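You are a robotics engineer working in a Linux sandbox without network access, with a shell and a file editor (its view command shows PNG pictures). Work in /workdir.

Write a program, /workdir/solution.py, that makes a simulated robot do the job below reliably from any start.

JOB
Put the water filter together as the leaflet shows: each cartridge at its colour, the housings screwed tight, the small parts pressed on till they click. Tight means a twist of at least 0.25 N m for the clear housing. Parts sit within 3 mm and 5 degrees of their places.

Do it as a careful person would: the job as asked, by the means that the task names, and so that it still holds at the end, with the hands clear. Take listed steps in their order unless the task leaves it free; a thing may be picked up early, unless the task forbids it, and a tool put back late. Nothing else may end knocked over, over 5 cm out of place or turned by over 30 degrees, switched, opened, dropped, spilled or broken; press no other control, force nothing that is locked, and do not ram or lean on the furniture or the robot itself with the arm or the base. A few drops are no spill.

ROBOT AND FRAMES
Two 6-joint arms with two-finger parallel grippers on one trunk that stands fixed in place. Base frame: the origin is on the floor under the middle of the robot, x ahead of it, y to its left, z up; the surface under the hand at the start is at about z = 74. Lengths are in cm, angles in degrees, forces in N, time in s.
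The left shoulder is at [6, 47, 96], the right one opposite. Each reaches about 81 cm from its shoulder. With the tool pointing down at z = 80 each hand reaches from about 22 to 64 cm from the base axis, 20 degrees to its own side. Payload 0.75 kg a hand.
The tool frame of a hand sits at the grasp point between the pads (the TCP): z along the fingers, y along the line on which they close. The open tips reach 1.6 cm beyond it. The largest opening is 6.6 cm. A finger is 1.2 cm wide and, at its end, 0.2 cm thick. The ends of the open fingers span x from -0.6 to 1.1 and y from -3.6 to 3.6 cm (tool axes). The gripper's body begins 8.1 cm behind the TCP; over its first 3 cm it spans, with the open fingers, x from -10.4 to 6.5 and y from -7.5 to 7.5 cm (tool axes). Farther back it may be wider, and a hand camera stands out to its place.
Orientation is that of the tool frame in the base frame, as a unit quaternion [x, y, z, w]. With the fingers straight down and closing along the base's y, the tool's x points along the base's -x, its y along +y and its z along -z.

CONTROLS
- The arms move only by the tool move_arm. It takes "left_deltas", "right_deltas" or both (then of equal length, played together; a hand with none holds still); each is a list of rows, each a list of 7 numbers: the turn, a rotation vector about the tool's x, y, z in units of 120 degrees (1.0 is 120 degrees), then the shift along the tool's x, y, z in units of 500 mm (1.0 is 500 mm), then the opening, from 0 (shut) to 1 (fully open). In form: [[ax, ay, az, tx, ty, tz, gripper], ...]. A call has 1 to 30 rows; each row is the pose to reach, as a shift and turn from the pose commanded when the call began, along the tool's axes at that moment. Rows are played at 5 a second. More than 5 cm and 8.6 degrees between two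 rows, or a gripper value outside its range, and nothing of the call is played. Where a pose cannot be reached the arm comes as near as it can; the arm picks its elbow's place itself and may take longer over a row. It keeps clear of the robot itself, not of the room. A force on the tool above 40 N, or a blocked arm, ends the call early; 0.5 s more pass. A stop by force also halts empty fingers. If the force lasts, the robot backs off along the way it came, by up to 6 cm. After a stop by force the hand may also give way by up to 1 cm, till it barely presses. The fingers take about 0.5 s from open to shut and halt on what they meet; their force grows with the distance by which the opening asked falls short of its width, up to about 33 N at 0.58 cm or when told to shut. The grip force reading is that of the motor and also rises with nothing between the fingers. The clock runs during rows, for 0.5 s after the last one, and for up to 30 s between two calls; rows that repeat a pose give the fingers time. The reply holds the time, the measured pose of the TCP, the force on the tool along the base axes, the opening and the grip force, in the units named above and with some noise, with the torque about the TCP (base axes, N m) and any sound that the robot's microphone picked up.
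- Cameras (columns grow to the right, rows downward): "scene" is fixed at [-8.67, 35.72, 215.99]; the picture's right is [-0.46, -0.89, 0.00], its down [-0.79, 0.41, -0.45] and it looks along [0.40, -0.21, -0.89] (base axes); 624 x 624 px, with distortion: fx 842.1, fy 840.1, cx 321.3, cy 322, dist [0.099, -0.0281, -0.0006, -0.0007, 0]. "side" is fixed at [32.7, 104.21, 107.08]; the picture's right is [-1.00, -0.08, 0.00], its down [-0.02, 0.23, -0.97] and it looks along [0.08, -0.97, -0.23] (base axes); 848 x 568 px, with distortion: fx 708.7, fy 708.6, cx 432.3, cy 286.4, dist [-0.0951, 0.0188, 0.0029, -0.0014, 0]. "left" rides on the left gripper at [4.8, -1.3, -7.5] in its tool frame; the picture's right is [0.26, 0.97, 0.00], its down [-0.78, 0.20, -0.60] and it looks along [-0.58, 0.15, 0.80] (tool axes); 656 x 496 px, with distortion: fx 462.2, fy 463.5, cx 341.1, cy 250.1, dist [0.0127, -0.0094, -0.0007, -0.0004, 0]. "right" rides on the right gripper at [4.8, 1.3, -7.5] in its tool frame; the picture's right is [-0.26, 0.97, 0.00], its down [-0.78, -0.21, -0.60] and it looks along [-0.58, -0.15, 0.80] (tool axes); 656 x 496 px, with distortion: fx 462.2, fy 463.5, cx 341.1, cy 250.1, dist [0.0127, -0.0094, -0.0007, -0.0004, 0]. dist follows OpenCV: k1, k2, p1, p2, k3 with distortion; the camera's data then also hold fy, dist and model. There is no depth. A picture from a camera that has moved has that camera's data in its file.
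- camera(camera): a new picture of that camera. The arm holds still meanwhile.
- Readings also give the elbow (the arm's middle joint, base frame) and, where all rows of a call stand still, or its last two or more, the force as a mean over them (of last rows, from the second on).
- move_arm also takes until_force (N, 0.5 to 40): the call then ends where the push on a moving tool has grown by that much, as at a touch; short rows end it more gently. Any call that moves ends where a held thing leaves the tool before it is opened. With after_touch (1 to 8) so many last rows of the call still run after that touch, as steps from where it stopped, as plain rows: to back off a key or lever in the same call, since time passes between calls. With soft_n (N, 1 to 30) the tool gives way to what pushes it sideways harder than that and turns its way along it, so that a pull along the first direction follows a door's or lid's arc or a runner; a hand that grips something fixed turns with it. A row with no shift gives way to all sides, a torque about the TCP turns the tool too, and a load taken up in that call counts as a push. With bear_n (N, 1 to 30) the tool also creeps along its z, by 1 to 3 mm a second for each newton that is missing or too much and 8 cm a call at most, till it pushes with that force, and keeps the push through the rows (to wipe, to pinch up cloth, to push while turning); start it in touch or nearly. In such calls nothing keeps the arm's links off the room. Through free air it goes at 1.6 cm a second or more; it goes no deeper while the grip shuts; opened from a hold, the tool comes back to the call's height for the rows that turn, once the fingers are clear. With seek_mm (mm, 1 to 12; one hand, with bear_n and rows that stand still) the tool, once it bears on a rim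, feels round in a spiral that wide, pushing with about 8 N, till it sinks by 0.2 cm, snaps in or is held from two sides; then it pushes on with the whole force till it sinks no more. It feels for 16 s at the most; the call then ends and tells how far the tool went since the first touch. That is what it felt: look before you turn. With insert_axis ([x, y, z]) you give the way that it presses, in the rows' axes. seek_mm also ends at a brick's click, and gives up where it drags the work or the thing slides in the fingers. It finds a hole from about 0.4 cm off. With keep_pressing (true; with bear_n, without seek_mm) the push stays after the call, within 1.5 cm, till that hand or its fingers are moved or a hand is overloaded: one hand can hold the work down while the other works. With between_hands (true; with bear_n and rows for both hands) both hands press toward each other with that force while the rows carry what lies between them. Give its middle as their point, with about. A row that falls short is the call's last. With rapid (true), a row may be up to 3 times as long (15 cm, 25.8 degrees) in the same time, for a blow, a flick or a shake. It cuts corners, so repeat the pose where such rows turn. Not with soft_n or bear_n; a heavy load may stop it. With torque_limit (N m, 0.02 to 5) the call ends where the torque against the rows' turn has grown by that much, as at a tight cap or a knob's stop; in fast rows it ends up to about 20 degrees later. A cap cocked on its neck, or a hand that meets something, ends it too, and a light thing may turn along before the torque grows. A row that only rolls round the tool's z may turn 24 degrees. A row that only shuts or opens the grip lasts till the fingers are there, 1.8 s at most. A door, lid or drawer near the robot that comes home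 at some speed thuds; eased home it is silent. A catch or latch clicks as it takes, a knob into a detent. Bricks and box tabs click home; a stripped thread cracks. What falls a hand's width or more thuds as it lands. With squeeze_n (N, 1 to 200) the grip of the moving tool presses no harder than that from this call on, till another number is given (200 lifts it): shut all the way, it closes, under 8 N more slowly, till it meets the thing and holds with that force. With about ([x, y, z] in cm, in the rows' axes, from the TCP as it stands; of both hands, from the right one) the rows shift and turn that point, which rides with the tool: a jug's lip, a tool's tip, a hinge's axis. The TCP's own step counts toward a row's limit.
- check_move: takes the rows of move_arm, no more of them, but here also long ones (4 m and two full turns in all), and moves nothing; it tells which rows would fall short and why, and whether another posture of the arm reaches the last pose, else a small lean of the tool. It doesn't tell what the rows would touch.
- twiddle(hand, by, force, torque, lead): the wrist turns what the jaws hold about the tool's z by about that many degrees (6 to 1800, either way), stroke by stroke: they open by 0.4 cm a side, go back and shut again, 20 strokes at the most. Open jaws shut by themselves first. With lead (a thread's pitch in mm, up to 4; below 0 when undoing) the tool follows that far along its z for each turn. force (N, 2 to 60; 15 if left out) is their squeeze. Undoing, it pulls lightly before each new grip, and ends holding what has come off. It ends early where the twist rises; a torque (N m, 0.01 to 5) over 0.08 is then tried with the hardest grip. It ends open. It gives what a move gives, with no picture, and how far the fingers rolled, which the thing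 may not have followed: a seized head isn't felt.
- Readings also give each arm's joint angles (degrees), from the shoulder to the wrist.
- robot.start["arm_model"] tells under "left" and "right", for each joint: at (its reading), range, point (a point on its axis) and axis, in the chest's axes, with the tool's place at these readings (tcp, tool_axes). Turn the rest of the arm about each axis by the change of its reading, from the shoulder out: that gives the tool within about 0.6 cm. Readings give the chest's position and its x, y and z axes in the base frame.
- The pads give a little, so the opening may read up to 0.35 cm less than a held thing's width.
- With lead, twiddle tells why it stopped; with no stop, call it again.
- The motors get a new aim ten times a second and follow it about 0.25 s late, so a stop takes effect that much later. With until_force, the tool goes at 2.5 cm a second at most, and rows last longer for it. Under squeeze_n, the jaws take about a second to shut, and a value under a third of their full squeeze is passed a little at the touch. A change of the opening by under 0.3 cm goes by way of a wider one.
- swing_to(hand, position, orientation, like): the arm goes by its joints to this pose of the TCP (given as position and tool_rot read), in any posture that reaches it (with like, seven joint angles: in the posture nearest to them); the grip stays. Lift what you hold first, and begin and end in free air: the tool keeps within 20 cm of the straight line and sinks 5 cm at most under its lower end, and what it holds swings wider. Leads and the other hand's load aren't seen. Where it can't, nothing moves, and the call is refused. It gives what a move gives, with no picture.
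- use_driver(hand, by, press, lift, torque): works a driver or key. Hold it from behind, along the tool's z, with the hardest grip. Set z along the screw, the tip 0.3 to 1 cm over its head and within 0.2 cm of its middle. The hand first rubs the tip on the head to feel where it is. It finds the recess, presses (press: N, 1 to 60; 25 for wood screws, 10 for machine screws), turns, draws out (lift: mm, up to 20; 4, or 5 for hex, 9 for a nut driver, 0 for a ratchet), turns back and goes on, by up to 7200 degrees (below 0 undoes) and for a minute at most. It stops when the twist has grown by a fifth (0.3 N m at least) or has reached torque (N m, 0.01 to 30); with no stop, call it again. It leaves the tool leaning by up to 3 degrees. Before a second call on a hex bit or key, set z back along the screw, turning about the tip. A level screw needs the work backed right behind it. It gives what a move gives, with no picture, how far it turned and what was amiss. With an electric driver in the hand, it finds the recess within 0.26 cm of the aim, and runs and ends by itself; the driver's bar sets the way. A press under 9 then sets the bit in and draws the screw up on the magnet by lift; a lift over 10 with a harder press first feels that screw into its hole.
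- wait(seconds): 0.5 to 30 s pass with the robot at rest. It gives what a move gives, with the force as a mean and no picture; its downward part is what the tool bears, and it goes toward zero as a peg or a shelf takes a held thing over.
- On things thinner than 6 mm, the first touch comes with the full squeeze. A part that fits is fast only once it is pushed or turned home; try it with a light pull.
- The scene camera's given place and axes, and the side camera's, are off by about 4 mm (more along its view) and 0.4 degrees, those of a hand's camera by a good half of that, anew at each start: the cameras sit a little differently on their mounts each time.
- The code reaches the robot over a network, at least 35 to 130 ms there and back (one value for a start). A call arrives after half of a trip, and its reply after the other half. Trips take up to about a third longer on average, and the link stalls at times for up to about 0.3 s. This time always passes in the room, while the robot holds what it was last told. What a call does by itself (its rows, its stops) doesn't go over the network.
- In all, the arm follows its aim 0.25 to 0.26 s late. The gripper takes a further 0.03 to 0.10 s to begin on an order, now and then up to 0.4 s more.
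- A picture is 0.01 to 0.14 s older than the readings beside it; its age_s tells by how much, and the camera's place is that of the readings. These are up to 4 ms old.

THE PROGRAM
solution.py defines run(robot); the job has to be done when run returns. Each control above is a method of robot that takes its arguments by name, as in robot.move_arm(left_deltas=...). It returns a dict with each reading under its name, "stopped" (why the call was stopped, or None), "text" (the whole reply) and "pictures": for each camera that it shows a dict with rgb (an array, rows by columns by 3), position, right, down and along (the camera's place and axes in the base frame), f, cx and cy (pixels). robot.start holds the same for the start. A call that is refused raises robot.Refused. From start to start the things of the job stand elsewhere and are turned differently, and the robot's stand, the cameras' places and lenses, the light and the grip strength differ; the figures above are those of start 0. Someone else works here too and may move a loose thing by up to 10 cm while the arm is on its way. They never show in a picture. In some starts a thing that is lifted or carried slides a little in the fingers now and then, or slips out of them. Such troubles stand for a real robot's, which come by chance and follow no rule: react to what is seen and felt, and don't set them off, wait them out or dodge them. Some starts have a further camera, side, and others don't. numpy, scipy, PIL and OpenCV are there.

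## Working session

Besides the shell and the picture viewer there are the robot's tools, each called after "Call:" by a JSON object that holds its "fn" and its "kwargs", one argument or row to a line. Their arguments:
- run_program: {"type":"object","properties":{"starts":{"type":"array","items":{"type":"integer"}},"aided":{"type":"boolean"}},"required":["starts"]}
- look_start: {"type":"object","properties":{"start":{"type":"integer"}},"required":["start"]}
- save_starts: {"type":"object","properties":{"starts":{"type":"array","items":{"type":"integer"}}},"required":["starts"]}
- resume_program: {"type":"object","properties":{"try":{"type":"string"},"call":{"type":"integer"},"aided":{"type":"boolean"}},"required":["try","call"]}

Start 0 reads:
time_s: 0.0
left_position: [35.82, 21.48, 102.15]
left_tool_rot: [0.001, 1.0, 0.005, -0.006]
left_contact_force: [-0.2, -0.3, 0.4]
left_torque: [-0.01, 0.0, -0.02]
left_opening: 6.6
left_finger_force: 0.0
left_joint angles: [40.6, 7.3, 0.0, 88.2, 0.0, 85.4, 40.4]
left_elbow: [13.27, 40.66, 125.08]
right_position: [32.96, -12.34, 99.75]
right_tool_rot: [-0.003, 1.0, -0.005, -0.005]
right_contact_force: [0.1, 0.5, -0.7]
right_torque: [0.0, 0.0, 0.01]
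right_opening: 6.59
right_finger_force: 0.2
right_joint angles: [52.0, 16.8, 0.0, 79.5, 0.2, 84.6, 51.7]
right_elbow: [14.71, -35.57, 123.26]
chest position: [0.01, 0.01, 96.0]
chest axes: [[1.0, 0.0, 0.0], [0.0, 1.0, 0.0], [0.0, 0.0, 1.0]]
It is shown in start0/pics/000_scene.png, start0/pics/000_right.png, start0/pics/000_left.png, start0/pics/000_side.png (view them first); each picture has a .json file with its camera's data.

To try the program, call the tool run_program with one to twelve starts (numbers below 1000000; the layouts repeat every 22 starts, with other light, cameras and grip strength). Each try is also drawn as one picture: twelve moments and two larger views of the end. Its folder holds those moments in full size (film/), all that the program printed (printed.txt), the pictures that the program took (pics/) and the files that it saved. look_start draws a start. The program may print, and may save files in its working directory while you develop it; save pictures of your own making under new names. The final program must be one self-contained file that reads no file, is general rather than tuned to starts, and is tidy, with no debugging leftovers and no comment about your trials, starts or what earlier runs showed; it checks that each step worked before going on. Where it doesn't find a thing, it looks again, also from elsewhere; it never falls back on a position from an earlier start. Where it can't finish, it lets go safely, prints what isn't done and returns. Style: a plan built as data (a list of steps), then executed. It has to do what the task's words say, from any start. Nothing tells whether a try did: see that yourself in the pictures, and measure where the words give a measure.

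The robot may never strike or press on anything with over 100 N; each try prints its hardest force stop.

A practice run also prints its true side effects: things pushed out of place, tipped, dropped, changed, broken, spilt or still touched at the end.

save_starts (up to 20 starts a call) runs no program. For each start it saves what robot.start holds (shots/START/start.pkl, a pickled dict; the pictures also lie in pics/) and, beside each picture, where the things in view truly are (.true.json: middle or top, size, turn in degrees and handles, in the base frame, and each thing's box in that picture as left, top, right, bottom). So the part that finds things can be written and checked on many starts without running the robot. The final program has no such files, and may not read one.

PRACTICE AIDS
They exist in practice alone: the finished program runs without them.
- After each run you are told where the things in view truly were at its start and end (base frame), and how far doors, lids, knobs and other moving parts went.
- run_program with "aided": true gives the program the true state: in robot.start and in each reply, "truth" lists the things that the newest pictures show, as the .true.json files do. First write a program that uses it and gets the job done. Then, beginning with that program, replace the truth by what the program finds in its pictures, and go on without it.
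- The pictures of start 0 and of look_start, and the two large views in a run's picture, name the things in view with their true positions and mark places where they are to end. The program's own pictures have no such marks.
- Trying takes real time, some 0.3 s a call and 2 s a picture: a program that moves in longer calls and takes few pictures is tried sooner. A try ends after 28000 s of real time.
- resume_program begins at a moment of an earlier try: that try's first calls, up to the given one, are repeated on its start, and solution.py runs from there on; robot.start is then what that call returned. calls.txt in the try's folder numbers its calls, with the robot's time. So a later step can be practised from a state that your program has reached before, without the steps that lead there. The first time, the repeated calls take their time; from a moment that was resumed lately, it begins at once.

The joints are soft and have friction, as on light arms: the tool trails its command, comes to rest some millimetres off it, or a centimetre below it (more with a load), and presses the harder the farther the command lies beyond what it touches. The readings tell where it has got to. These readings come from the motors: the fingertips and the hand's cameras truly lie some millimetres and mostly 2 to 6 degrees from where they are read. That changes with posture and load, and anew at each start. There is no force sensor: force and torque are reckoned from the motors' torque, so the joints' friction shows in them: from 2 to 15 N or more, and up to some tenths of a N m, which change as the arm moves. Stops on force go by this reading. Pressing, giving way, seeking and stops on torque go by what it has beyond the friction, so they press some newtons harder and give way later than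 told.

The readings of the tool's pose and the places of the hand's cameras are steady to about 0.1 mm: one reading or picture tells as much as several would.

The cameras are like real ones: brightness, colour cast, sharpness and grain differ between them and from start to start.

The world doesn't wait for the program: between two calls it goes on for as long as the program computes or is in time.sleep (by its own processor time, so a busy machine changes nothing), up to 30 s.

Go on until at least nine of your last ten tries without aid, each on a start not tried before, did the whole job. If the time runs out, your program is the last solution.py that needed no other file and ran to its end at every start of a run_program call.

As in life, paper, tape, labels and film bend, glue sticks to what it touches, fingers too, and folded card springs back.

```bash
cd /workdir; ls -laR . | head -50; for f in start0/pics/*.json; do echo $f; cat $f; echo; done; nproc; python3 --version; pip list 2>/dev/null
```

```text
.:
total 16
drwxr-xr-x  4 agent agent 4096 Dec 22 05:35 .
drwxr-xr-x 22 root  root  4096 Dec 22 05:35 ..
drwxr-xr-x  2 agent agent 4096 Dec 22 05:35 pics
drwxr-xr-x  3 agent agent 4096 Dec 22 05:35 start0

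./pics:
total 8
drwxr-xr-x 2 agent agent 4096 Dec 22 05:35 .
drwxr-xr-x 4 agent agent 4096 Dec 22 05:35 ..

./start0:
total 12
drwxr-xr-x 3 agent agent 4096 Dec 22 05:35 .
drwxr-xr-x 4 agent agent 4096 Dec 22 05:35 ..
drwxr-xr-x 2 agent agent 4096 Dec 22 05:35 pics

./start0/pics:
total 1820
drwxr-xr-x 2 agent agent   4096 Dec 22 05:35 .
drwxr-xr-x 3 agent agent   4096 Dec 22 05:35 ..
-rw-r--r-- 1 agent agent    275 Jan  1  1970 000_left.json
-rw-r--r-- 1 agent agent 373513 Jan  1  1970 000_left.png
-rw-r--r-- 1 agent agent    278 Jan  1  1970 000_right.json
-rw-r--r-- 1 agent agent 375048 Jan  1  1970 000_right.png
-rw-r--r-- 1 agent agent    275 Jan  1  1970 000_scene.json
-rw-r--r-- 1 agent agent 508774 Jan  1  1970 000_scene.png
-rw-r--r-- 1 agent agent    276 Jan  1  1970 000_side.json
-rw-r--r-- 1 agent agent 572757 Jan  1  1970 000_side.png
start0/pics/000_left.json
{"position": [31.09, 20.12, 109.78], "right": [-0.2538, 0.9672, 0.0149], "down": [0.7828, 0.1963, 0.5905], "along": [0.5682, 0.1616, -0.8069], "f": 462.2, "cx": 341.1, "cy": 250.1, "fy": 463.5, "dist": [0.0127, -0.0094, -0.0007, -0.0004, 0], "model": "radial", "age_s": 0.09}
start0/pics/000_right.json
{"position": [28.32, -11.1, 107.39], "right": [0.2512, 0.9679, -0.0117], "down": [0.7831, -0.1961, 0.5901], "along": [0.5689, -0.1574, -0.8072], "f": 462.2, "cx": 341.1, "cy": 250.1, "fy": 463.5, "dist": [0.0127, -0.0094, -0.0007, -0.0004, 0], "model": "radial", "age_s": 0.101}
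start0/pics/000_scene.json
{"position": [-8.67, 35.72, 215.99], "right": [-0.4606, -0.8876, 0.0], "down": [-0.7929, 0.4114, -0.4496], "along": [0.399, -0.2071, -0.8933], "f": 842.1, "cx": 321.3, "cy": 322.0, "fy": 840.1, "dist": [0.099, -0.0281, -0.0006, -0.0007, 0], "model": "radial", "age_s": 0.105}
start0/pics/000_side.json
{"position": [32.7, 104.21, 107.08], "right": [-0.9969, -0.0792, 0.0], "down": [-0.0181, 0.2273, -0.9736], "along": [0.0771, -0.9706, -0.2281], "f": 708.7, "cx": 432.3, "cy": 286.4, "fy": 708.6, "dist": [-0.0951, 0.0188, 0.0029, -0.0014, 0], "model": "radial", "age_s": 0.114}
2
Python 3.13.15
```

View /workdir/start0/pics/000_scene.png

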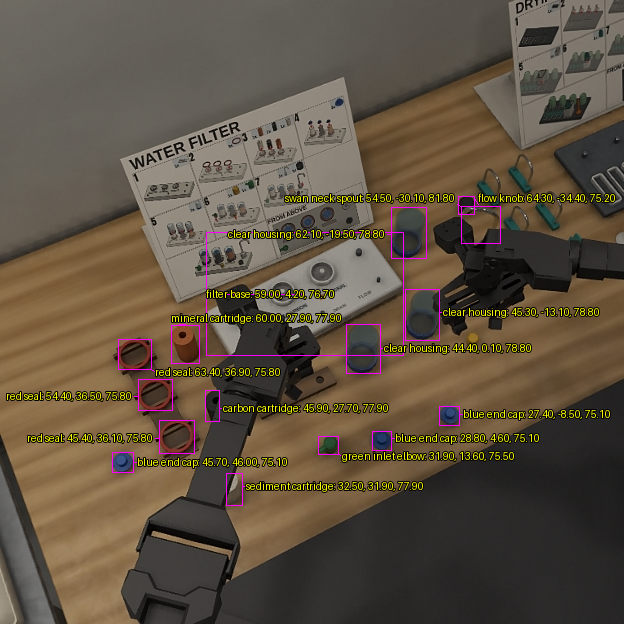

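View /workdir/start0/pics/000_right.png

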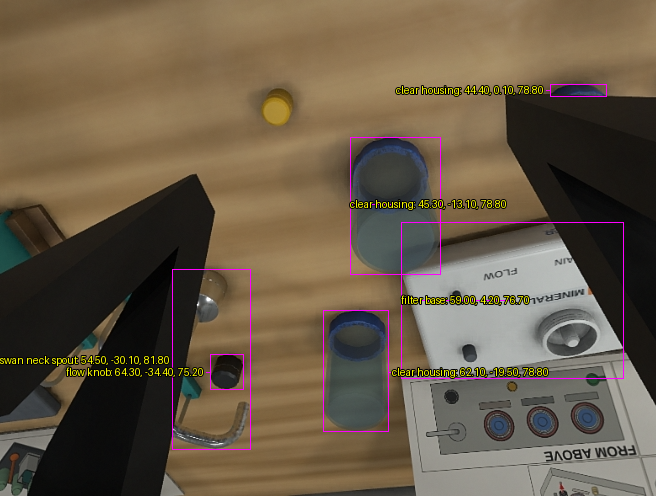

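View /workdir/start0/pics/000_left.png

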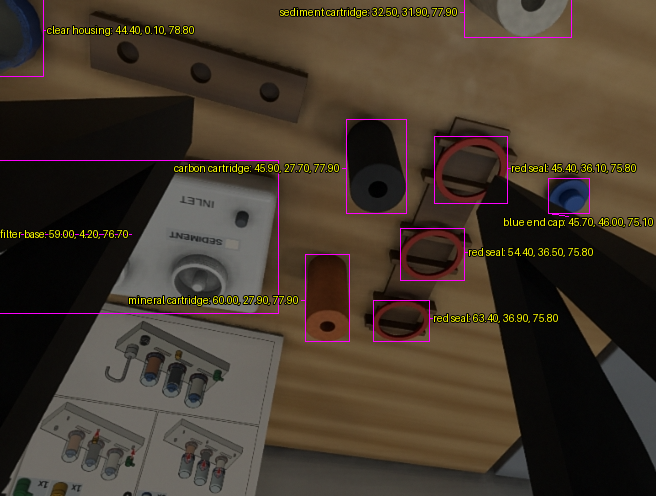

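View /workdir/start0/pics/000_side.png

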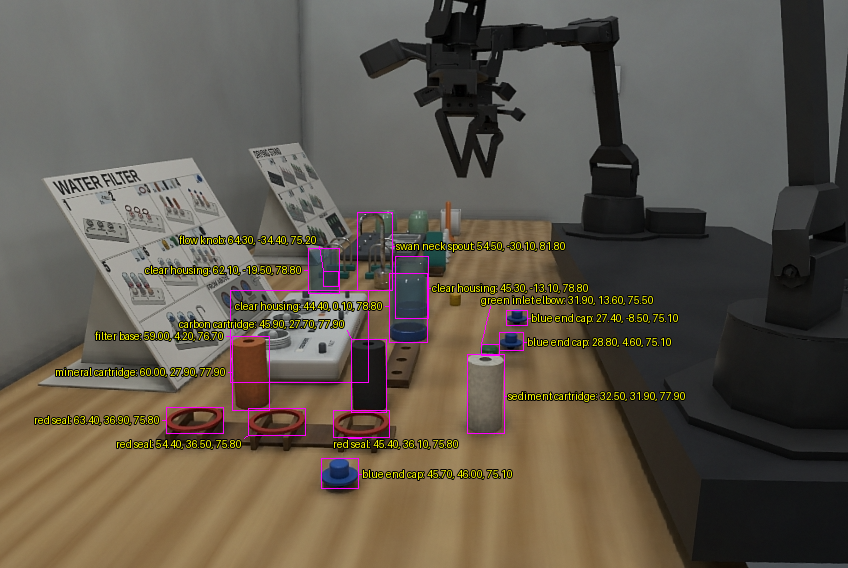

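Call:
{"fn": "save_starts", "kwargs": {
  "starts": [0,1,2,3,4,5,6,7,8,9,10,11,12,13,14,15,16,17,18,19]
}}

```text
shots/0: start.pkl, pics/000_scene.true.json, pics/000_right.true.json, pics/000_left.true.json, pics/000_side.true.json
shots/1: start.pkl, pics/000_scene.true.json, pics/000_right.true.json, pics/000_left.true.json, pics/000_side.true.json
shots/2: start.pkl, pics/000_scene.true.json, pics/000_right.true.json, pics/000_left.true.json, pics/000_side.true.json
shots/3: start.pkl, pics/000_scene.true.json, pics/000_right.true.json, pics/000_left.true.json, pics/000_side.true.json
shots/4: start.pkl, pics/000_scene.true.json, pics/000_right.true.json, pics/000_left.true.json, pics/000_side.true.json
shots/5: start.pkl, pics/000_scene.true.json, pics/000_right.true.json, pics/000_left.true.json, pics/000_side.true.json
shots/6: start.pkl, pics/000_scene.true.json, pics/000_right.true.json, pics/000_left.true.json, pics/000_side.true.json
shots/7: start.pkl, pics/000_scene.true.json, pics/000_right.true.json, pics/000_left.true.json, pics/000_side.true.json
shots/8: start.pkl, pics/000_scene.true.json, pics/000_right.true.json, pics/000_left.true.json, pics/000_side.true.json
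shots/9: start.pkl, pics/000_scene.true.json, pics/000_right.true.json, pics/000_left.true.json, pics/000_side.true.json
shots/10: start.pkl, pics/000_scene.true.json, pics/000_right.true.json, pics/000_left.true.json, pics/000_side.true.json
shots/11: start.pkl, pics/000_scene.true.json, pics/000_right.true.json, pics/000_left.true.json, pics/000_side.true.json
shots/12: start.pkl, pics/000_scene.true.json, pics/000_right.true.json, pics/000_left.true.json, pics/000_side.true.json
shots/13: start.pkl, pics/000_scene.true.json, pics/000_right.true.json, pics/000_left.true.json, pics/000_side.true.json
shots/14: start.pkl, pics/000_scene.true.json, pics/000_right.true.json, pics/000_left.true.json, pics/000_side.true.json
shots/15: start.pkl, pics/000_scene.true.json, pics/000_right.true.json, pics/000_left.true.json, pics/000_side.true.json
shots/16: start.pkl, pics/000_scene.true.json, pics/000_right.true.json, pics/000_left.true.json, pics/000_side.true.json
shots/17: start.pkl, pics/000_scene.true.json, pics/000_right.true.json, pics/000_left.true.json, pics/000_side.true.json
shots/18: start.pkl, pics/000_scene.true.json, pics/000_right.true.json, pics/000_left.true.json, pics/000_side.true.json
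shots/19: start.pkl, pics/000_scene.true.json, pics/000_right.true.json, pics/000_left.true.json, pics/000_side.true.json
```

Call:
{"fn": "look_start", "kwargs": {
  "start": 1
}}

```text
time_s: 0.0
left_position: [33.93, 9.69, 102.37]
left_tool_rot: [0.001, 1.0, 0.007, -0.004]
left_contact_force: [0.8, -0.1, -0.1]
left_torque: [0.01, 0.0, -0.03]
left_opening: 6.58
left_finger_force: 0.1
left_joint angles: [53.2, 22.4, 0.0, 66.0, -0.1, 92.6, 53.1]
left_elbow: [16.04, 33.3, 121.35]
right_position: [32.74, -13.21, 102.57]
right_tool_rot: [-0.002, 1.0, -0.007, -0.004]
right_contact_force: [0.0, -0.4, -0.4]
right_torque: [0.03, -0.02, -0.01]
right_opening: 6.61
right_finger_force: 0.0
right_joint angles: [51.7, 14.8, 0.0, 77.0, 0.0, 89.2, 51.5]
right_elbow: [14.28, -36.64, 123.73]
chest position: [-0.01, -0.0, 96.01]
chest axes: [[1.0, 0.0, 0.0], [0.0, 1.0, 0.0], [0.0, 0.0, 1.0]]
pictures: runs/002_start1/pics/000_scene.png, runs/002_start1/pics/000_right.png, runs/002_start1/pics/000_left.png, runs/002_start1/pics/000_side.png
```

```bash
cd /workdir; ls shots/0 shots/0/pics; for f in shots/0/pics/*scene.true.json; do python3 -c "
import json,sys
d=json.load(open('$f'))
print(json.dumps(d,indent=0)[:200])
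for t in (d if isinstance(d,list) else d.get('things',d)): print(t)
"; done; python3 -c "
import pickle
d=pickle.load(open('shots/0/start.pkl','rb'))
for k,v in d.items():
    if k!='pictures': print(k,v)
print({k:{a:(b.shape if a=='rgb' else b) for a,b in v.items()} for k,v in d['pictures'].items()})
"; python3 -c "import cv2,scipy,numpy,PIL;print(cv2.__version__,scipy.__version__,numpy.__version__,PIL.__version__)"; python3 -c "import matplotlib"; python3 -c "import torch"; python3 -c "import sklearn"; which gcc; free -g
```

```text
shots/0:
pics
start.pkl

shots/0/pics:
000_left.json
000_left.png
000_left.true.json
000_right.json
000_right.png
000_right.true.json
000_scene.json
000_scene.png
000_scene.true.json
000_side.json
000_side.png
000_side.true.json
{
"time_s": 0.0,
"things": [
{
"name": "filter base",
"centre": [
59.0,
4.2,
76.7
],
"size": [
35.0,
14.0,
5.4
],
"yaw": -86.0,
"tilt": 0,
"foot_top_z": [
74.0,
79.4
],
"box": [
206,
232,
403,
355
]
}
{'name': 'filter base', 'centre': [59.0, 4.2, 76.7], 'size': [35.0, 14.0, 5.4], 'yaw': -86.0, 'tilt': 0, 'foot_top_z': [74.0, 79.4], 'box': [206, 232, 403, 355]}
{'name': 'red seal', 'centre': [45.4, 36.1, 75.8], 'size': [5.9, 5.9, 0.4], 'yaw': 92.0, 'tilt': 0, 'foot_top_z': [75.6, 76.0], 'box': [159, 420, 194, 453]}
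{'name': 'sediment cartridge', 'centre': [32.5, 31.9, 77.9], 'size': [3.9, 3.9, 7.8], 'yaw': -150.0, 'tilt': 0, 'foot_top_z': [74.0, 81.8], 'box': [226, 473, 242, 505]}
{'name': 'blue end cap', 'centre': [45.7, 46.0, 75.1], 'size': [3.4, 3.4, 2.3], 'yaw': -65.0, 'tilt': 0, 'foot_top_z': [74.0, 76.3], 'box': [112, 452, 133, 472]}
{'name': 'red seal', 'centre': [54.4, 36.5, 75.8], 'size': [5.9, 5.9, 0.4], 'yaw': 92.0, 'tilt': 0, 'foot_top_z': [75.6, 76.0], 'box': [138, 379, 172, 410]}
{'name': 'carbon cartridge', 'centre': [45.9, 27.7, 77.9], 'size': [3.9, 3.9, 7.8], 'yaw': 126.0, 'tilt': 0, 'foot_top_z': [74.0, 81.8], 'box': [205, 390, 219, 421]}
{'name': 'blue end cap', 'centre': [28.8, 4.6, 75.1], 'size': [3.4, 3.4, 2.3], 'yaw': -37.0, 'tilt': 0, 'foot_top_z': [74.0, 76.3], 'box': [372, 431, 391, 450]}
{'name': 'red seal', 'centre': [63.4, 36.9, 75.8], 'size': [5.9, 5.9, 0.4], 'yaw': 92.0, 'tilt': 0, 'foot_top_z': [75.6, 76.0], 'box': [118, 339, 151, 369]}
{'name': 'mineral cartridge', 'centre': [60.0, 27.9, 77.9], 'size': [3.9, 3.9, 7.8], 'yaw': -38.0, 'tilt': 0, 'foot_top_z': [74.0, 81.8], 'box': [171, 325, 199, 363]}
{'name': 'blue end cap', 'centre': [27.4, -8.5, 75.1], 'size': [3.4, 3.4, 2.3], 'yaw': 21.0, 'tilt': 0, 'foot_top_z': [74.0, 76.3], 'box': [439, 406, 459, 425]}
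{'name': 'clear housing', 'centre': [44.4, 0.1, 78.8], 'size': [5.8, 5.8, 9.7], 'yaw': 41.0, 'tilt': 0, 'foot_top_z': [74.0, 83.7], 'box': [346, 324, 380, 373]}
{'name': 'clear housing', 'centre': [45.3, -13.1, 78.8], 'size': [5.8, 5.8, 9.7], 'yaw': 94.0, 'tilt': 0, 'foot_top_z': [74.0, 83.7], 'box': [405, 289, 439, 340]}
{'name': 'clear housing', 'centre': [62.1, -19.5, 78.8], 'size': [5.8, 5.8, 9.7], 'yaw': 21.0, 'tilt': 0, 'foot_top_z': [74.0, 83.7], 'box': [391, 207, 426, 258]}
{'name': 'swan neck spout', 'centre': [54.5, -30.1, 81.8], 'size': [8.2, 3.6, 15.6], 'yaw': 53.0, 'tilt': 0, 'foot_top_z': [74.0, 89.6], 'box': [461, 206, 500, 243]}
{'name': 'flow knob', 'centre': [64.3, -34.4, 75.2], 'size': [3.0, 3.0, 2.5], 'yaw': -78.0, 'tilt': 0, 'foot_top_z': [74.0, 76.5], 'box': [458, 196, 474, 214]}
{'name': 'green inlet elbow', 'centre': [31.9, 13.6, 75.5], 'size': [3.6, 2.4, 3.1], 'yaw': -80.0, 'tilt': 0, 'foot_top_z': [74.0, 77.1], 'box': [318, 436, 338, 454]}
stopped None
text time_s: 0.0
left_position: [35.82, 21.48, 102.15]
left_tool_rot: [0.001, 1.0, 0.005, -0.006]
left_contact_force: [-0.2, -0.3, 0.4]
left_torque: [-0.01, 0.0, -0.02]
left_opening: 6.6
left_finger_force: 0.0
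left_joint angles: [40.6, 7.3, 0.0, 88.2, 0.0, 85.4, 40.4]
left_elbow: [13.27, 40.66, 125.08]
right_position: [32.96, -12.34, 99.75]
right_tool_rot: [-0.003, 1.0, -0.005, -0.005]
right_contact_force: [0.1, 0.5, -0.7]
right_torque: [0.0, 0.0, 0.01]
right_opening: 6.59
right_finger_force: 0.2
right_joint angles: [52.0, 16.8, 0.0, 79.5, 0.2, 84.6, 51.7]
right_elbow: [14.71, -35.57, 123.26]
chest position: [0.01, 0.01, 96.0]
chest axes: [[1.0, 0.0, 0.0], [0.0, 1.0, 0.0], [0.0, 0.0, 1.0]]
time_s 0.0
left_position [35.82, 21.48, 102.15]
left_tool_rot [0.001, 1.0, 0.005, -0.006]
left_contact_force [-0.2, -0.3, 0.4]
left_torque [-0.01, 0.0, -0.02]
left_opening 6.6
left_finger_force 0.0
left_joint angles [40.6, 7.3, 0.0, 88.2, 0.0, 85.4, 40.4]
left_elbow [13.27, 40.66, 125.08]
right_position [32.96, -12.34, 99.75]
right_tool_rot [-0.003, 1.0, -0.005, -0.005]
right_contact_force [0.1, 0.5, -0.7]
right_torque [0.0, 0.0, 0.01]
right_opening 6.59
right_finger_force 0.2
right_joint angles [52.0, 16.8, 0.0, 79.5, 0.2, 84.6, 51.7]
right_elbow [14.71, -35.57, 123.26]
chest position [0.01, 0.01, 96.0]
chest axes [[1.0, 0.0, 0.0], [0.0, 1.0, 0.0], [0.0, 0.0, 1.0]]
arm_model {'left': {'at': [40.57, 7.27, 0.0, 88.24, -0.02, 85.43, 40.38], 'range': [[-175.0, 175.0], [-104.0, 70.0], [0.0, 0.0], [2.0, 178.0], [-175.0, 175.0], [-105.0, 126.0], [-175.0, 175.0]], 'point': [[6.0, 47.0, -4.8], [6.0, 47.0, 0.0], [6.0, 47.0, 0.0], [13.37, 40.69, 29.01], [28.49, 27.74, 27.09], [36.05, 21.27, 26.13], [35.93, 21.38, 15.65]], 'axis': [[0.0, 0.0, -1.0], [0.6504, 0.7596, 0.0], [0.0, 0.0, 0.0], [0.6504, 0.7596, 0.0], [-0.7561, 0.6474, 0.096], [0.6504, 0.7596, 0.0003], [0.0123, -0.0109, 0.9999]], 'slides': [False, False, False, False, False, False, False], 'tcp': [35.82, 21.49, 6.15], 'tool_axes': [[-0.9999,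 0.0025, 0.0115], [0.0026, 0.9999, 0.0109], [-0.0115, 0.0109, -0.9999]]}, 'right': {'at': [52.04, 16.82, 0.0, 79.47, 0.17, 84.6, 51.71], 'range': [[-175.0, 175.0], [-104.0, 70.0], [0.0, 0.0], [2.0, 178.0], [-175.0, 175.0], [-105.0, 126.0], [-175.0, 175.0]], 'point': [[6.0, -47.0, -4.81], [6.0, -47.0, 0.0], [6.0, -47.0, 0.0], [14.85, -35.66, 26.99], [27.07, -19.99, 24.8], [33.19, -12.15, 23.71], [33.06, -12.26, 13.23]], 'axis': [[0.0, 0.0, 1.0], [-0.7884, 0.6151, 0.0], [0.0, 0.0, 0.0], [-0.7884, 0.6151, 0.0], [0.6114, 0.7837, -0.1095], [-0.7882, 0.6154, 0.003], [-0.0119, -0.0104, -0.9999]], 'slides': [False, False, False, False, False, False, False], 'tcp': [32.96, -12.36, 3.74], 'tool_axes': [[-0.9999, -0.0046, 0.0111], [-0.0047, 0.9999, -0.0104], [-0.0111, -0.0104, -0.9999]]}}
{'scene': {'position': array([ -8.67,  35.72, 215.99]), 'right': array([-0.4606, -0.8876,  0.    ]), 'down': array([-0.7929,  0.4114, -0.4496]), 'along': array([ 0.399 , -0.2071, -0.8933]), 'f': 842.1, 'cx': 321.3, 'cy': 322.0, 'fy': 840.1, 'dist': array([ 0.099 , -0.0281, -0.0006, -0.0007,  0.    ]), 'model': 'radial', 'age_s': 0.105, 'rgb': (624, 624, 3)}, 'right': {'position': array([ 28.32, -11.1 , 107.39]), 'right': array([ 0.2512,  0.9679, -0.0117]), 'down': array([ 0.7831, -0.1961,  0.5901]), 'along': array([ 0.5689, -0.1574, -0.8072]), 'f': 462.2, 'cx': 341.1, 'cy': 250.1, 'fy': 463.5, 'dist': array([ 0.0127, -0.0094, -0.0007, -0.0004,  0.    ]), 'model': 'radial', 'age_s': 0.101, 'rgb': (496, 656, 3)}, 'left': {'position': array([ 31.09,  20.12, 109.78]), 'right': array([-0.2538,  0.9672,  0.0149]), 'down': array([0.7828, 0.1963, 0.5905]), 'along': array([ 0.5682,  0.1616, -0.8069]), 'f': 462.2, 'cx': 341.1, 'cy': 250.1, 'fy': 463.5, 'dist': array([ 0.0127, -0.0094, -0.0007, -0.0004,  0.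    ]), 'model': 'radial', 'age_s': 0.09, 'rgb': (496, 656, 3)}, 'side': {'position': array([ 32.7 , 104.21, 107.08]), 'right': array([-0.9969, -0.0792,  0.    ]), 'down': array([-0.0181,  0.2273, -0.9736]), 'along': array([ 0.0771, -0.9706, -0.2281]), 'f': 708.7, 'cx': 432.3, 'cy': 286.4, 'fy': 708.6, 'dist': array([-0.0951,  0.0188,  0.0029, -0.0014,  0.    ]), 'model': 'radial', 'age_s': 0.114, 'rgb': (568, 848, 3)}}
4.12.0 1.16.1 2.3.5 12.3.0
               total        used        free      shared  buff/cache   available
Mem:               3           0           3           0           0           3
Swap:              0           0           0Traceback (most recent call last):
  File "<string>", line 1, in <module>
    import matplotlib
ModuleNotFoundError: No module named 'matplotlib'
Traceback (most recent call last):
  File "<string>", line 1, in <module>
    import torch
ModuleNotFoundError: No module named 'torch'
Traceback (most recent call last):
  File "<string>", line 1, in <module>
    import sklearn
ModuleNotFoundError: No module named 'sklearn'
which: no gcc in (/usr/local/sbin:/usr/local/bin:/usr/sbin:/usr/bin:/sbin:/bin)
```

View /workdir/runs/002_start1/pics/000_scene.png

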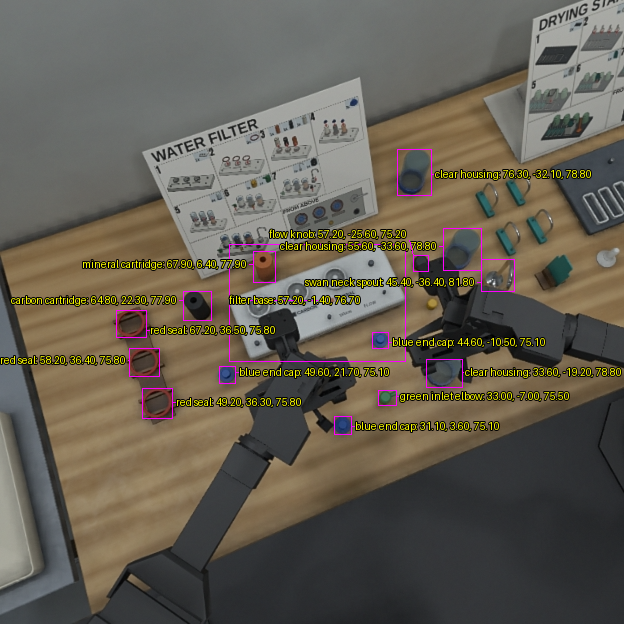

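```bash
cd /workdir; cat > tbl.py <<'E'
import json,glob,sys
for s in range(22):
    T={}
    for f in glob.glob(f'shots/{s}/pics/*.true.json'):
        for t in json.load(open(f))['things']:
            T[(t['name'],tuple(t['centre']))]=t
    print('START',s, len(T))
    for k in sorted(T): print('   ',k[0],k[1],T[k]['yaw'],T[k]['tilt'],T[k]['size'], {a:b for a,b in T[k].items() if a not in('name','centre','size','yaw','tilt','foot_top_z','box')} or '')
E
python3 tbl.py | head -120
```

```text
START 0 16
    blue end cap (27.4, -8.5, 75.1) 21.0 0 [3.4, 3.4, 2.3] 
    blue end cap (28.8, 4.6, 75.1) -37.0 0 [3.4, 3.4, 2.3] 
    blue end cap (45.7, 46.0, 75.1) -65.0 0 [3.4, 3.4, 2.3] 
    carbon cartridge (45.9, 27.7, 77.9) 126.0 0 [3.9, 3.9, 7.8] 
    clear housing (44.4, 0.1, 78.8) 41.0 0 [5.8, 5.8, 9.7] 
    clear housing (45.3, -13.1, 78.8) 94.0 0 [5.8, 5.8, 9.7] 
    clear housing (62.1, -19.5, 78.8) 21.0 0 [5.8, 5.8, 9.7] 
    filter base (59.0, 4.2, 76.7) -86.0 0 [35.0, 14.0, 5.4] 
    flow knob (64.3, -34.4, 75.2) -78.0 0 [3.0, 3.0, 2.5] 
    green inlet elbow (31.9, 13.6, 75.5) -80.0 0 [3.6, 2.4, 3.1] 
    mineral cartridge (60.0, 27.9, 77.9) -38.0 0 [3.9, 3.9, 7.8] 
    red seal (45.4, 36.1, 75.8) 92.0 0 [5.9, 5.9, 0.4] 
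    red seal (54.4, 36.5, 75.8) 92.0 0 [5.9, 5.9, 0.4] 
    red seal (63.4, 36.9, 75.8) 92.0 0 [5.9, 5.9, 0.4] 
    sediment cartridge (32.5, 31.9, 77.9) -150.0 0 [3.9, 3.9, 7.8] 
    swan neck spout (54.5, -30.1, 81.8) 53.0 0 [8.2, 3.6, 15.6] 
START 1 16
    blue end cap (31.1, 3.6, 75.1) -44.0 0 [3.4, 3.4, 2.3] 
    blue end cap (44.6, -10.5, 75.1) -127.0 0 [3.4, 3.4, 2.3] 
    blue end cap (49.6, 21.7, 75.1) -154.0 0 [3.4, 3.4, 2.3] 
    carbon cartridge (64.8, 22.3, 77.9) 19.0 0 [3.9, 3.9, 7.8] 
    clear housing (33.6, -19.2, 78.8) -138.0 0 [5.8, 5.8, 9.7] 
    clear housing (55.6, -33.6, 78.8) 34.0 0 [5.8, 5.8, 9.7] 
    clear housing (76.3, -32.1, 78.8) -122.0 0 [5.8, 5.8, 9.7] 
    filter base (57.2, -1.4, 76.7) -90.0 0 [35.0, 14.0, 5.4] 
    flow knob (57.2, -25.6, 75.2) 5.0 0 [3.0, 3.0, 2.5] 
    green inlet elbow (33.0, -7.0, 75.5) 91.0 0 [3.6, 2.4, 3.1] 
    mineral cartridge (67.9, 6.4, 77.9) 82.0 0 [3.9, 3.9, 7.8] 
    red seal (49.2, 36.3, 75.8) 90.0 0 [5.9, 5.9, 0.4] 
    red seal (58.2, 36.4, 75.8) 90.0 0 [5.9, 5.9, 0.4] 
    red seal (67.2, 36.5, 75.8) 90.0 0 [5.9, 5.9, 0.4] 
    sediment cartridge (37.5, 16.4, 77.9) 95.0 0 [3.9, 3.9, 7.8] 
    swan neck spout (45.4, -36.4, 81.8) 146.0 0 [8.2, 3.6, 15.6] 
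START 2 16
    blue end cap (43.7, -16.2, 75.1) -64.0 0 [3.4, 3.4, 2.3] 
    blue end cap (44.8, 12.8, 75.2) -169.0 34 [3.4, 3.4, 2.3] 
    blue end cap (71.7, 38.2, 75.1) 19.0 0 [3.4, 3.4, 2.3] 
    carbon cartridge (49.5, 30.6, 77.9) 111.0 0 [3.9, 3.9, 7.8] 
    clear housing (48.0, -25.5, 78.8) -67.0 0 [5.8, 5.8, 9.7] 
    clear housing (55.4, -14.3, 78.8) 92.0 0 [5.8, 5.8, 9.7] 
    clear housing (61.1, -24.8, 78.8) -169.0 0 [5.8, 5.8, 9.7] 
    filter base (60.6, 8.5, 76.7) 92.0 0 [35.0, 14.0, 5.4] 
    flow knob (68.4, -18.2, 75.2) 112.0 0 [3.0, 3.0, 2.5] 
    green inlet elbow (44.2, -7.8, 75.5) 180.0 0 [3.6, 2.4, 3.1] 
    mineral cartridge (60.6, 32.7, 77.9) 157.0 0 [3.9, 3.9, 7.8] 
    red seal (43.5, 42.8, 75.8) 95.0 0 [5.9, 5.9, 0.4] 
    red seal (52.4, 43.5, 75.8) 95.0 0 [5.9, 5.9, 0.4] 
    red seal (61.4, 44.3, 75.8) 95.0 0 [5.9, 5.9, 0.4] 
    sediment cartridge (38.2, 27.2, 77.9) -34.0 0 [3.9, 3.9, 7.8] 
    swan neck spout (45.2, 2.5, 81.8) 134.0 0 [8.2, 3.6, 15.6] 
START 3 16
    blue end cap (39.7, 3.5, 75.1) 116.0 0 [3.4, 3.4, 2.3] 
    blue end cap (41.2, 30.6, 75.1) 130.0 0 [3.4, 3.4, 2.3] 
    blue end cap (48.1, -4.2, 75.1) 84.0 0 [3.4, 3.4, 2.3] 
    carbon cartridge (51.4, 32.0, 77.9) 90.0 0 [3.9, 3.9, 7.8] 
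    clear housing (34.4, -16.4, 78.8) 87.0 0 [5.8, 5.8, 9.7] 
    clear housing (53.7, -14.9, 78.8) 97.0 0 [5.8, 5.8, 9.7] 
    clear housing (65.6, -25.5, 78.8) -40.0 0 [5.8, 5.8, 9.7] 
    filter base (60.0, 10.2, 76.7) 88.0 0 [35.0, 14.0, 5.4] 
    flow knob (41.2, -3.2, 75.2) -112.0 0 [3.0, 3.0, 2.5] 
    green inlet elbow (37.9, 11.8, 75.5) 75.0 0 [3.6, 2.4, 3.1] 
    mineral cartridge (61.7, 32.7, 77.9) 73.0 0 [3.9, 3.9, 7.8] 
    red seal (47.9, 45.4, 75.8) 99.0 0 [5.9, 5.9, 0.4] 
    red seal (56.8, 46.8, 75.8) 99.0 0 [5.9, 5.9, 0.4] 
    red seal (65.6, 48.3, 75.8) 99.0 0 [5.9, 5.9, 0.4] 
    sediment cartridge (35.6, 22.1, 77.9) 91.0 0 [3.9, 3.9, 7.8] 
    swan neck spout (67.2, -14.5, 81.8) -116.0 0 [8.2, 3.6, 15.6] 
START 4 16
    blue end cap (28.2, 1.9, 75.1) 3.0 0 [3.4, 3.4, 2.3] 
    blue end cap (36.4, 15.0, 75.1) -70.0 0 [3.4, 3.4, 2.3] 
    blue end cap (50.3, 32.9, 75.1) 22.0 0 [3.4, 3.4, 2.3] 
    carbon cartridge (37.8, 28.4, 77.9) 161.0 0 [3.9, 3.9, 7.8] 
    clear housing (44.6, -4.4, 78.8) -93.0 0 [5.8, 5.8, 9.7] 
    clear housing (46.6, -18.9, 78.8) -73.0 0 [5.8, 5.8, 9.7] 
    clear housing (66.9, -18.9, 78.8) 70.0 0 [5.8, 5.8, 9.7] 
    filter base (56.7, 8.8, 76.7) -90.0 0 [35.0, 14.0, 5.4] 
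    flow knob (31.7, -30.9, 75.2) -169.0 0 [3.0, 3.0, 2.5] 
    green inlet elbow (58.3, -21.7, 75.5) 41.0 0 [3.6, 2.4, 3.1] 
    mineral cartridge (64.2, 33.9, 77.9) 169.0 0 [3.9, 3.9, 7.8] 
    red seal (53.1, 44.0, 75.8) 106.0 0 [5.9, 5.9, 0.4] 
    red seal (61.8, 46.5, 75.8) 106.0 0 [5.9, 5.9, 0.4] 
    red seal (70.4, 48.9, 75.8) 106.0 0 [5.9, 5.9, 0.4] 
    sediment cartridge (35.6, 40.6, 77.9) -68.0 0 [3.9, 3.9, 7.8] 
    swan neck spout (34.0, -13.9, 81.8) -127.0 0 [8.2, 3.6, 15.6] 
START 5 16
    blue end cap (41.2, 43.0, 75.1) 160.0 0 [3.4, 3.4, 2.3] 
    blue end cap (42.7, 28.0, 75.2) -170.0 34 [3.4, 3.4, 2.3] 
    blue end cap (46.9, -1.4, 75.1) 44.0 0 [3.4, 3.4, 2.3] 
    carbon cartridge (55.4, 33.2, 77.9) -84.0 0 [3.9, 3.9, 7.8] 
    clear housing (45.9, -9.7, 78.8) 60.0 0 [5.8, 5.8, 9.7] 
    clear housing (53.3, -22.5, 78.8) 176.0 0 [5.8, 5.8, 9.7] 
    clear housing (61.0, -13.5, 78.8) 122.0 0 [5.8, 5.8, 9.7] 
    filter base (61.4, 11.6, 76.7) 91.0 0 [35.0, 14.0, 5.4] 
    flow knob (35.1, 15.8, 75.2) 73.0 0 [3.0, 3.0, 2.5] 
    green inlet elbow (44.3, 6.0, 75.5) -84.0 0 [3.6, 2.4, 3.1] 
    mineral cartridge (74.3, 33.6, 77.9) 116.0 0 [3.9, 3.9, 7.8] 
    red seal (54.9, 47.2, 75.8) 74.0 0 [5.9, 5.9, 0.4] 
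    red seal (63.5, 44.7, 75.8) 74.0 0 [5.9, 5.9, 0.4] 
    red seal (72.1, 42.1, 75.8) 74.0 0 [5.9, 5.9, 0.4] 
    sediment cartridge (34.9, 26.8, 77.9) 93.0 0 [3.9, 3.9, 7.8] 
    swan neck spout (39.2, -30.5, 81.8) 177.0 0 [8.2, 3.6, 15.6] 
START 6 16
    blue end cap (33.5, 12.2, 75.1) 55.0 0 [3.4, 3.4, 2.3] 
    blue end cap (35.9, 1.8, 75.1) 15.0 0 [3.4, 3.4, 2.3] 
    blue end cap (41.0, -6.5, 75.1) 126.0 0 [3.4, 3.4, 2.3] 
    carbon cartridge (61.7, 32.0, 77.9) 137.0 0 [3.9, 3.9, 7.8] 
    clear housing (40.2, -15.3, 78.8) -29.0 0 [5.8, 5.8, 9.7] 
    clear housing (52.1, -20.1, 78.8) 99.0 0 [5.8, 5.8, 9.7] 
    clear housing (65.6, -16.4, 78.8) -98.0 0 [5.8, 5.8, 9.7] 
    filter base (59.7, 7.2, 76.7) -97.0 0 [35.0, 14.0, 5.4] 
    flow knob (46.7, 0.5, 75.2) 125.0 0 [3.0, 3.0, 2.5] 
    green inlet elbow (50.0, 32.6, 75.5) 131.0 0 [3.6, 2.4, 3.1] 
    mineral cartridge (70.6, 33.2, 77.9) 121.0 0 [3.9, 3.9, 7.8] 
    red seal (50.9, 42.2, 75.8) 118.0 0 [5.9, 5.9, 0.4] 
    red seal (58.8, 46.4, 75.8) 118.0 0 [5.9, 5.9, 0.4] 
    red seal (66.8, 50.6, 75.8) 118.0 0 [5.9, 5.9, 0.4] 
    sediment cartridge (39.2, 40.5, 77.9) -126.0 0 [3.9, 3.9, 7.8] 
    swan neck spout (33.7, -29.4, 81.8) -114.0 0 [8.2, 3.6, 15.6] 
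START 7 16Traceback (most recent call last):
  File "/workdir/tbl.py", line 8, in <module>
    for k in sorted(T): print('   ',k[0],k[1],T[k]['yaw'],T[k]['tilt'],T[k]['size'], {a:b for a,b in T[k].items() if a not in('name','centre','size','yaw','tilt','foot_top_z','box')} or '')
                        ~~~~~^^^^^^^^^^^^^^^^^^^^^^^^^^^^^^^^^^^^^^^^^^^^^^^^^^^^^^^^^^^^^^^^^^^^^^^^^^^^^^^^^^^^^^^^^^^^^^^^^^^^^^^^^^^^^^^^^^^^^^^^^^^^^^^^^^^^^^^^^^^^^^^^^^^^^^^^^^^^^^^^
BrokenPipeError: [Errno 32] Broken pipe
```

Call:
{"fn": "save_starts", "kwargs": {
  "starts": [20,21,22,23,24,25,26,27,28,29,30,31,32,33,34,35,36,37,38,39]
}}

```text
shots/20: start.pkl, pics/000_scene.true.json, pics/000_right.true.json, pics/000_left.true.json, pics/000_side.true.json
shots/21: start.pkl, pics/000_scene.true.json, pics/000_right.true.json, pics/000_left.true.json, pics/000_side.true.json
shots/22: start.pkl, pics/000_scene.true.json, pics/000_right.true.json, pics/000_left.true.json, pics/000_side.true.json
shots/23: start.pkl, pics/000_scene.true.json, pics/000_right.true.json, pics/000_left.true.json, pics/000_side.true.json
shots/24: start.pkl, pics/000_scene.true.json, pics/000_right.true.json, pics/000_left.true.json, pics/000_side.true.json
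shots/25: start.pkl, pics/000_scene.true.json, pics/000_right.true.json, pics/000_left.true.json, pics/000_side.true.json
shots/26: start.pkl, pics/000_scene.true.json, pics/000_right.true.json, pics/000_left.true.json, pics/000_side.true.json
shots/27: start.pkl, pics/000_scene.true.json, pics/000_right.true.json, pics/000_left.true.json, pics/000_side.true.json
shots/28: start.pkl, pics/000_scene.true.json, pics/000_right.true.json, pics/000_left.true.json, pics/000_side.true.json
shots/29: start.pkl, pics/000_scene.true.json, pics/000_right.true.json, pics/000_left.true.json, pics/000_side.true.json
shots/30: start.pkl, pics/000_scene.true.json, pics/000_right.true.json, pics/000_left.true.json, pics/000_side.true.json
shots/31: start.pkl, pics/000_scene.true.json, pics/000_right.true.json, pics/000_left.true.json, pics/000_side.true.json
shots/32: start.pkl, pics/000_scene.true.json, pics/000_right.true.json, pics/000_left.true.json, pics/000_side.true.json
shots/33: start.pkl, pics/000_scene.true.json, pics/000_right.true.json, pics/000_left.true.json, pics/000_side.true.json
shots/34: start.pkl, pics/000_scene.true.json, pics/000_right.true.json, pics/000_left.true.json, pics/000_side.true.json
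shots/35: start.pkl, pics/000_scene.true.json, pics/000_right.true.json, pics/000_left.true.json, pics/000_side.true.json
shots/36: start.pkl, pics/000_scene.true.json, pics/000_right.true.json, pics/000_left.true.json, pics/000_side.true.json
shots/37: start.pkl, pics/000_scene.true.json, pics/000_right.true.json, pics/000_left.true.json, pics/000_side.true.json
shots/38: start.pkl, pics/000_scene.true.json, pics/000_right.true.json, pics/000_left.true.json, pics/000_side.true.json
shots/39: start.pkl, pics/000_scene.true.json, pics/000_right.true.json, pics/000_left.true.json, pics/000_side.true.json
```

```bash
cd /workdir; cat > tbl.py <<'E'
import json,glob,sys,pickle
for s in range(22):
    T={}
    for f in glob.glob(f'shots/{s}/pics/*.true.json'):
        for t in json.load(open(f))['things']:
            T[(t['name'],tuple(t['centre']))]=t
    d=pickle.load(open(f'shots/{s}/start.pkl','rb'))
    print('START',s, len(T), list(d['pictures']), d['chest position'], d['left_position'], d['right_position'])
    print('   ','; '.join(f"{k[0].split()[-1] if 'cartr' not in k[0] else k[0][:4]} {k[1][0]:.0f},{k[1][1]:.0f}"+(f" y{T[k]['yaw']:.0f}" if k[0].split()[-1] in ('base','spout','elbow') else '')+(f" TILT{T[k]['tilt']}" if T[k]['tilt'] else '') for k in sorted(T)))
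E
python3 tbl.py
python3 - <<'E'
import cv2,numpy as np,pickle
for g in range(4):
    ims=[]
    for s in range(g*6,g*6+6):
        d=pickle.load(open(f'/workdir/shots/{s}/start.pkl','rb'))
        im=d['pictures']['scene']['rgb'][:,:,::-1].copy()
        cv2.putText(im,str(s),(10,40),0,1.2,(0,255,255),2)
        ims.append(cv2.resize(im,(624,624)))
    cv2.imwrite(f'/workdir/pics/sheet{g}.png',np.vstack([np.hstack(ims[:3]),np.hstack(ims[3:])]))
E
```

```text
START 0 16 ['scene', 'right', 'left', 'side'] [0.01, 0.01, 96.0] [35.82, 21.48, 102.15] [32.96, -12.34, 99.75]
    cap 27,-8; cap 29,5; cap 46,46; carb 46,28; housing 44,0; housing 45,-13; housing 62,-20; base 59,4 y-86; knob 64,-34; elbow 32,14 y-80; mine 60,28; seal 45,36; seal 54,36; seal 63,37; sedi 32,32; spout 54,-30 y53
START 1 16 ['scene', 'right', 'left', 'side'] [-0.01, -0.0, 96.01] [33.93, 9.69, 102.37] [32.74, -13.21, 102.57]
    cap 31,4; cap 45,-10; cap 50,22; carb 65,22; housing 34,-19; housing 56,-34; housing 76,-32; base 57,-1 y-90; knob 57,-26; elbow 33,-7 y91; mine 68,6; seal 49,36; seal 58,36; seal 67,36; sedi 38,16; spout 45,-36 y146
START 2 16 ['scene', 'right', 'left', 'side'] [0.0, -0.0, 96.01] [30.38, 18.08, 107.93] [33.78, -9.95, 103.78]
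    cap 44,-16; cap 45,13 TILT34; cap 72,38; carb 50,31; housing 48,-26; housing 55,-14; housing 61,-25; base 61,8 y92; knob 68,-18; elbow 44,-8 y180; mine 61,33; seal 44,43; seal 52,44; seal 61,44; sedi 38,27; spout 45,2 y134
START 3 16 ['scene', 'right', 'left', 'side'] [-0.0, -0.01, 96.01] [35.57, 21.9, 102.66] [34.27, -7.98, 99.68]
    cap 40,4; cap 41,31; cap 48,-4; carb 51,32; housing 34,-16; housing 54,-15; housing 66,-26; base 60,10 y88; knob 41,-3; elbow 38,12 y75; mine 62,33; seal 48,45; seal 57,47; seal 66,48; sedi 36,22; spout 67,-14 y-116
START 4 16 ['scene', 'right', 'left', 'side'] [-0.0, -0.0, 95.99] [38.91, 22.6, 104.26] [33.19, -11.92, 102.72]
    cap 28,2; cap 36,15; cap 50,33; carb 38,28; housing 45,-4; housing 47,-19; housing 67,-19; base 57,9 y-90; knob 32,-31; elbow 58,-22 y41; mine 64,34; seal 53,44; seal 62,46; seal 70,49; sedi 36,41; spout 34,-14 y-127
START 5 16 ['scene', 'right', 'left', 'side'] [-0.0, 0.0, 95.99] [29.95, 18.8, 109.06] [34.84, -4.94, 99.27]
    cap 41,43; cap 43,28 TILT34; cap 47,-1; carb 55,33; housing 46,-10; housing 53,-22; housing 61,-14; base 61,12 y91; knob 35,16; elbow 44,6 y-84; mine 74,34; seal 55,47; seal 64,45; seal 72,42; sedi 35,27; spout 39,-30 y177
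START 6 16 ['scene', 'right', 'left', 'side'] [-0.02, -0.02, 96.0] [31.51, 16.01, 104.81] [34.07, -8.94, 101.85]
    cap 34,12; cap 36,2; cap 41,-6; carb 62,32; housing 40,-15; housing 52,-20; housing 66,-16; base 60,7 y-97; knob 47,0; elbow 50,33 y131; mine 71,33; seal 51,42; seal 59,46; seal 67,51; sedi 39,40; spout 34,-29 y-114
START 7 16 ['scene', 'right', 'left', 'side'] [0.01, -0.02, 96.01] [34.29, 8.23, 103.13] [32.43, -13.93, 104.45]
    cap 36,10; cap 46,30; cap 66,34; carb 48,11; housing 32,-34; housing 44,-35; housing 75,-43; base 58,-16 y-89; knob 46,-20; elbow 32,-25 y-54; mine 56,8; seal 48,22; seal 57,22; seal 66,22; sedi 32,4; spout 46,-49 y-110
START 8 16 ['scene', 'right', 'left', 'side'] [0.01, 0.0, 96.01] [36.87, 19.56, 103.49] [27.94, -7.18, 106.39]
    cap 27,19; cap 29,10; cap 37,26; carb 52,33; housing 45,-13; housing 55,-18; housing 64,-15; base 60,9 y-87; knob 37,1; elbow 40,-21 y151; mine 66,33; seal 45,44; seal 54,46; seal 63,48; sedi 46,33; spout 52,-28 y84
START 9 16 ['scene', 'right', 'left', 'side'] [0.0, 0.01, 96.0] [34.48, 6.96, 96.29] [40.12, -27.24, 101.3]
    cap 33,10; cap 39,-1; cap 52,-33; carb 58,13; housing 38,-32; housing 52,-48; housing 63,-38; base 65,-12 y-90; knob 52,-20; elbow 41,-10 y92; mine 66,12; seal 53,23; seal 62,24; seal 70,26; sedi 30,0; spout 40,-44 y102
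START 10 16 ['scene', 'right', 'left', 'side'] [-0.02, -0.03, 96.0] [30.81, 17.42, 108.08] [27.92, -7.15, 105.73]
    cap 36,9; cap 39,2; cap 39,30; carb 51,34; housing 37,-20; housing 47,-14; housing 65,-16; base 58,10 y-94; knob 52,-29; elbow 36,-5 y-1; mine 67,34; seal 54,46; seal 64,46; seal 72,47; sedi 45,40; spout 54,-23 y-170
START 11 16 ['scene', 'right', 'left', 'side'] [0.0, 0.01, 95.98] [35.17, 22.52, 105.42] [28.04, -6.74, 106.38]
    cap 42,18; cap 43,8; cap 49,37; carb 58,38; housing 55,-20; housing 59,-10; housing 65,-19; base 66,16 y-94; knob 50,7; elbow 36,16 y170; mine 69,39; seal 45,52; seal 53,50; seal 62,48; sedi 38,31; spout 29,-2 y-112
START 12 16 ['scene', 'right', 'left', 'side'] [0.01, 0.01, 96.02] [31.83, 15.27, 102.59] [32.46, -13.83, 100.55]
    cap 35,1; cap 42,-3; cap 43,3; carb 59,29; housing 42,-20; housing 57,-18; housing 70,-19; base 61,6 y-93; knob 31,-19; elbow 42,19 y149; mine 79,27; seal 42,38; seal 51,39; seal 60,40; sedi 39,29; spout 60,-30 y-93
START 13 16 ['scene', 'right', 'left', 'side'] [0.01, 0.01, 96.0] [33.9, 9.56, 98.35] [38.18, -16.58, 98.55]
    cap 34,10; cap 36,-9; cap 41,29; carb 44,22; housing 45,-22; housing 54,-23; housing 62,-25; base 58,1 y-94; knob 68,-35; elbow 37,-28 y-175; mine 65,23; seal 51,35; seal 60,36; seal 69,36; sedi 36,22; spout 53,-34 y6
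START 14 16 ['scene', 'right', 'left', 'side'] [0.01, -0.03, 96.01] [28.69, 2.73, 105.01] [39.87, -29.5, 99.58]
    cap 28,22; cap 33,-10; cap 34,8; carb 53,10; housing 42,-31; housing 58,-34; housing 74,-40; base 61,-12 y-91; knob 39,-12; elbow 68,-34 y165; mine 60,13; seal 47,30; seal 56,27; seal 64,24; sedi 46,14; spout 47,-48 y-143
START 15 16 ['scene', 'right', 'left', 'side'] [-0.0, -0.01, 96.02] [36.68, 19.9, 103.94] [32.75, -12.97, 99.14]
    cap 42,-5; cap 42,2; cap 47,30; carb 65,25; housing 37,-19; housing 59,-28; housing 70,-27; base 57,-1 y-92; knob 46,-20; elbow 32,7 y96; mine 68,13; seal 54,37; seal 63,38; seal 72,38; sedi 40,27; spout 38,-30 y-158
START 16 16 ['scene', 'right', 'left', 'side'] [0.01, -0.0, 95.99] [28.12, 6.29, 107.8] [33.56, -24.8, 109.14]
    cap 34,-7; cap 34,16; cap 55,32; carb 64,13; housing 40,-22; housing 50,-38; housing 64,-37; base 59,-10 y-97; knob 43,16; elbow 43,-34 y-145; mine 74,18; seal 45,23; seal 54,24; seal 63,24; sedi 51,15; spout 25,-36 y172
START 17 16 ['scene', 'right', 'left', 'side'] [0.01, 0.01, 95.99] [31.0, 17.07, 105.24] [33.64, -10.52, 103.06]
    cap 27,29; cap 36,6; cap 45,4; carb 47,32; housing 29,-8; housing 42,-10; housing 67,-18; base 58,9 y-94; knob 50,-25; elbow 36,18 y80; mine 60,33; seal 40,46; seal 49,46; seal 58,46; sedi 28,22; spout 41,-30 y123
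START 18 16 ['scene', 'right', 'left', 'side'] [-0.0, -0.01, 96.0] [28.56, 4.05, 104.81] [40.32, -31.5, 99.79]
    cap 26,-1; cap 30,14; cap 37,-7; carb 44,12; housing 40,-44; housing 50,-37; housing 72,-41; base 56,-14 y-89; knob 62,-48; elbow 62,-37 y-19; mine 57,9; seal 56,20; seal 64,23; seal 72,27; sedi 35,3; spout 39,-22 y92
START 19 16 ['scene', 'right', 'left', 'side'] [-0.01, -0.01, 96.0] [30.26, 18.41, 109.21] [27.84, -7.4, 104.5]
    cap 32,-1; cap 36,10; cap 47,6; carb 42,34; housing 36,-18; housing 55,-17; housing 63,-19; base 59,10 y-90; knob 42,23; elbow 47,0 y-77; mine 64,34; seal 56,45; seal 65,45; seal 74,45; sedi 34,23; spout 40,-29 y100
START 20 16 ['scene', 'right', 'left', 'side'] [0.03, 0.0, 96.0] [34.86, 4.86, 99.05] [39.98, -23.26, 103.65]
    cap 35,23; cap 36,2; cap 46,-24; carb 48,12; housing 31,-34; housing 43,-32; housing 77,-35; base 59,-12 y-94; knob 45,-15; elbow 34,-17 y-140; mine 66,10; seal 50,28; seal 59,26; seal 68,25; sedi 38,10; spout 60,-49 y168
START 21 16 ['scene', 'right', 'left', 'side'] [-0.01, 0.01, 96.0] [26.72, 11.17, 107.41] [33.01, -12.29, 101.33]
    cap 33,24; cap 44,5; cap 44,-4; carb 53,34; housing 44,-19; housing 54,-14; housing 66,-19; base 57,9 y-90; knob 35,4; elbow 34,-25 y-151; mine 74,33; seal 40,44; seal 49,45; seal 58,46; sedi 25,23; spout 53,-26 y74
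```

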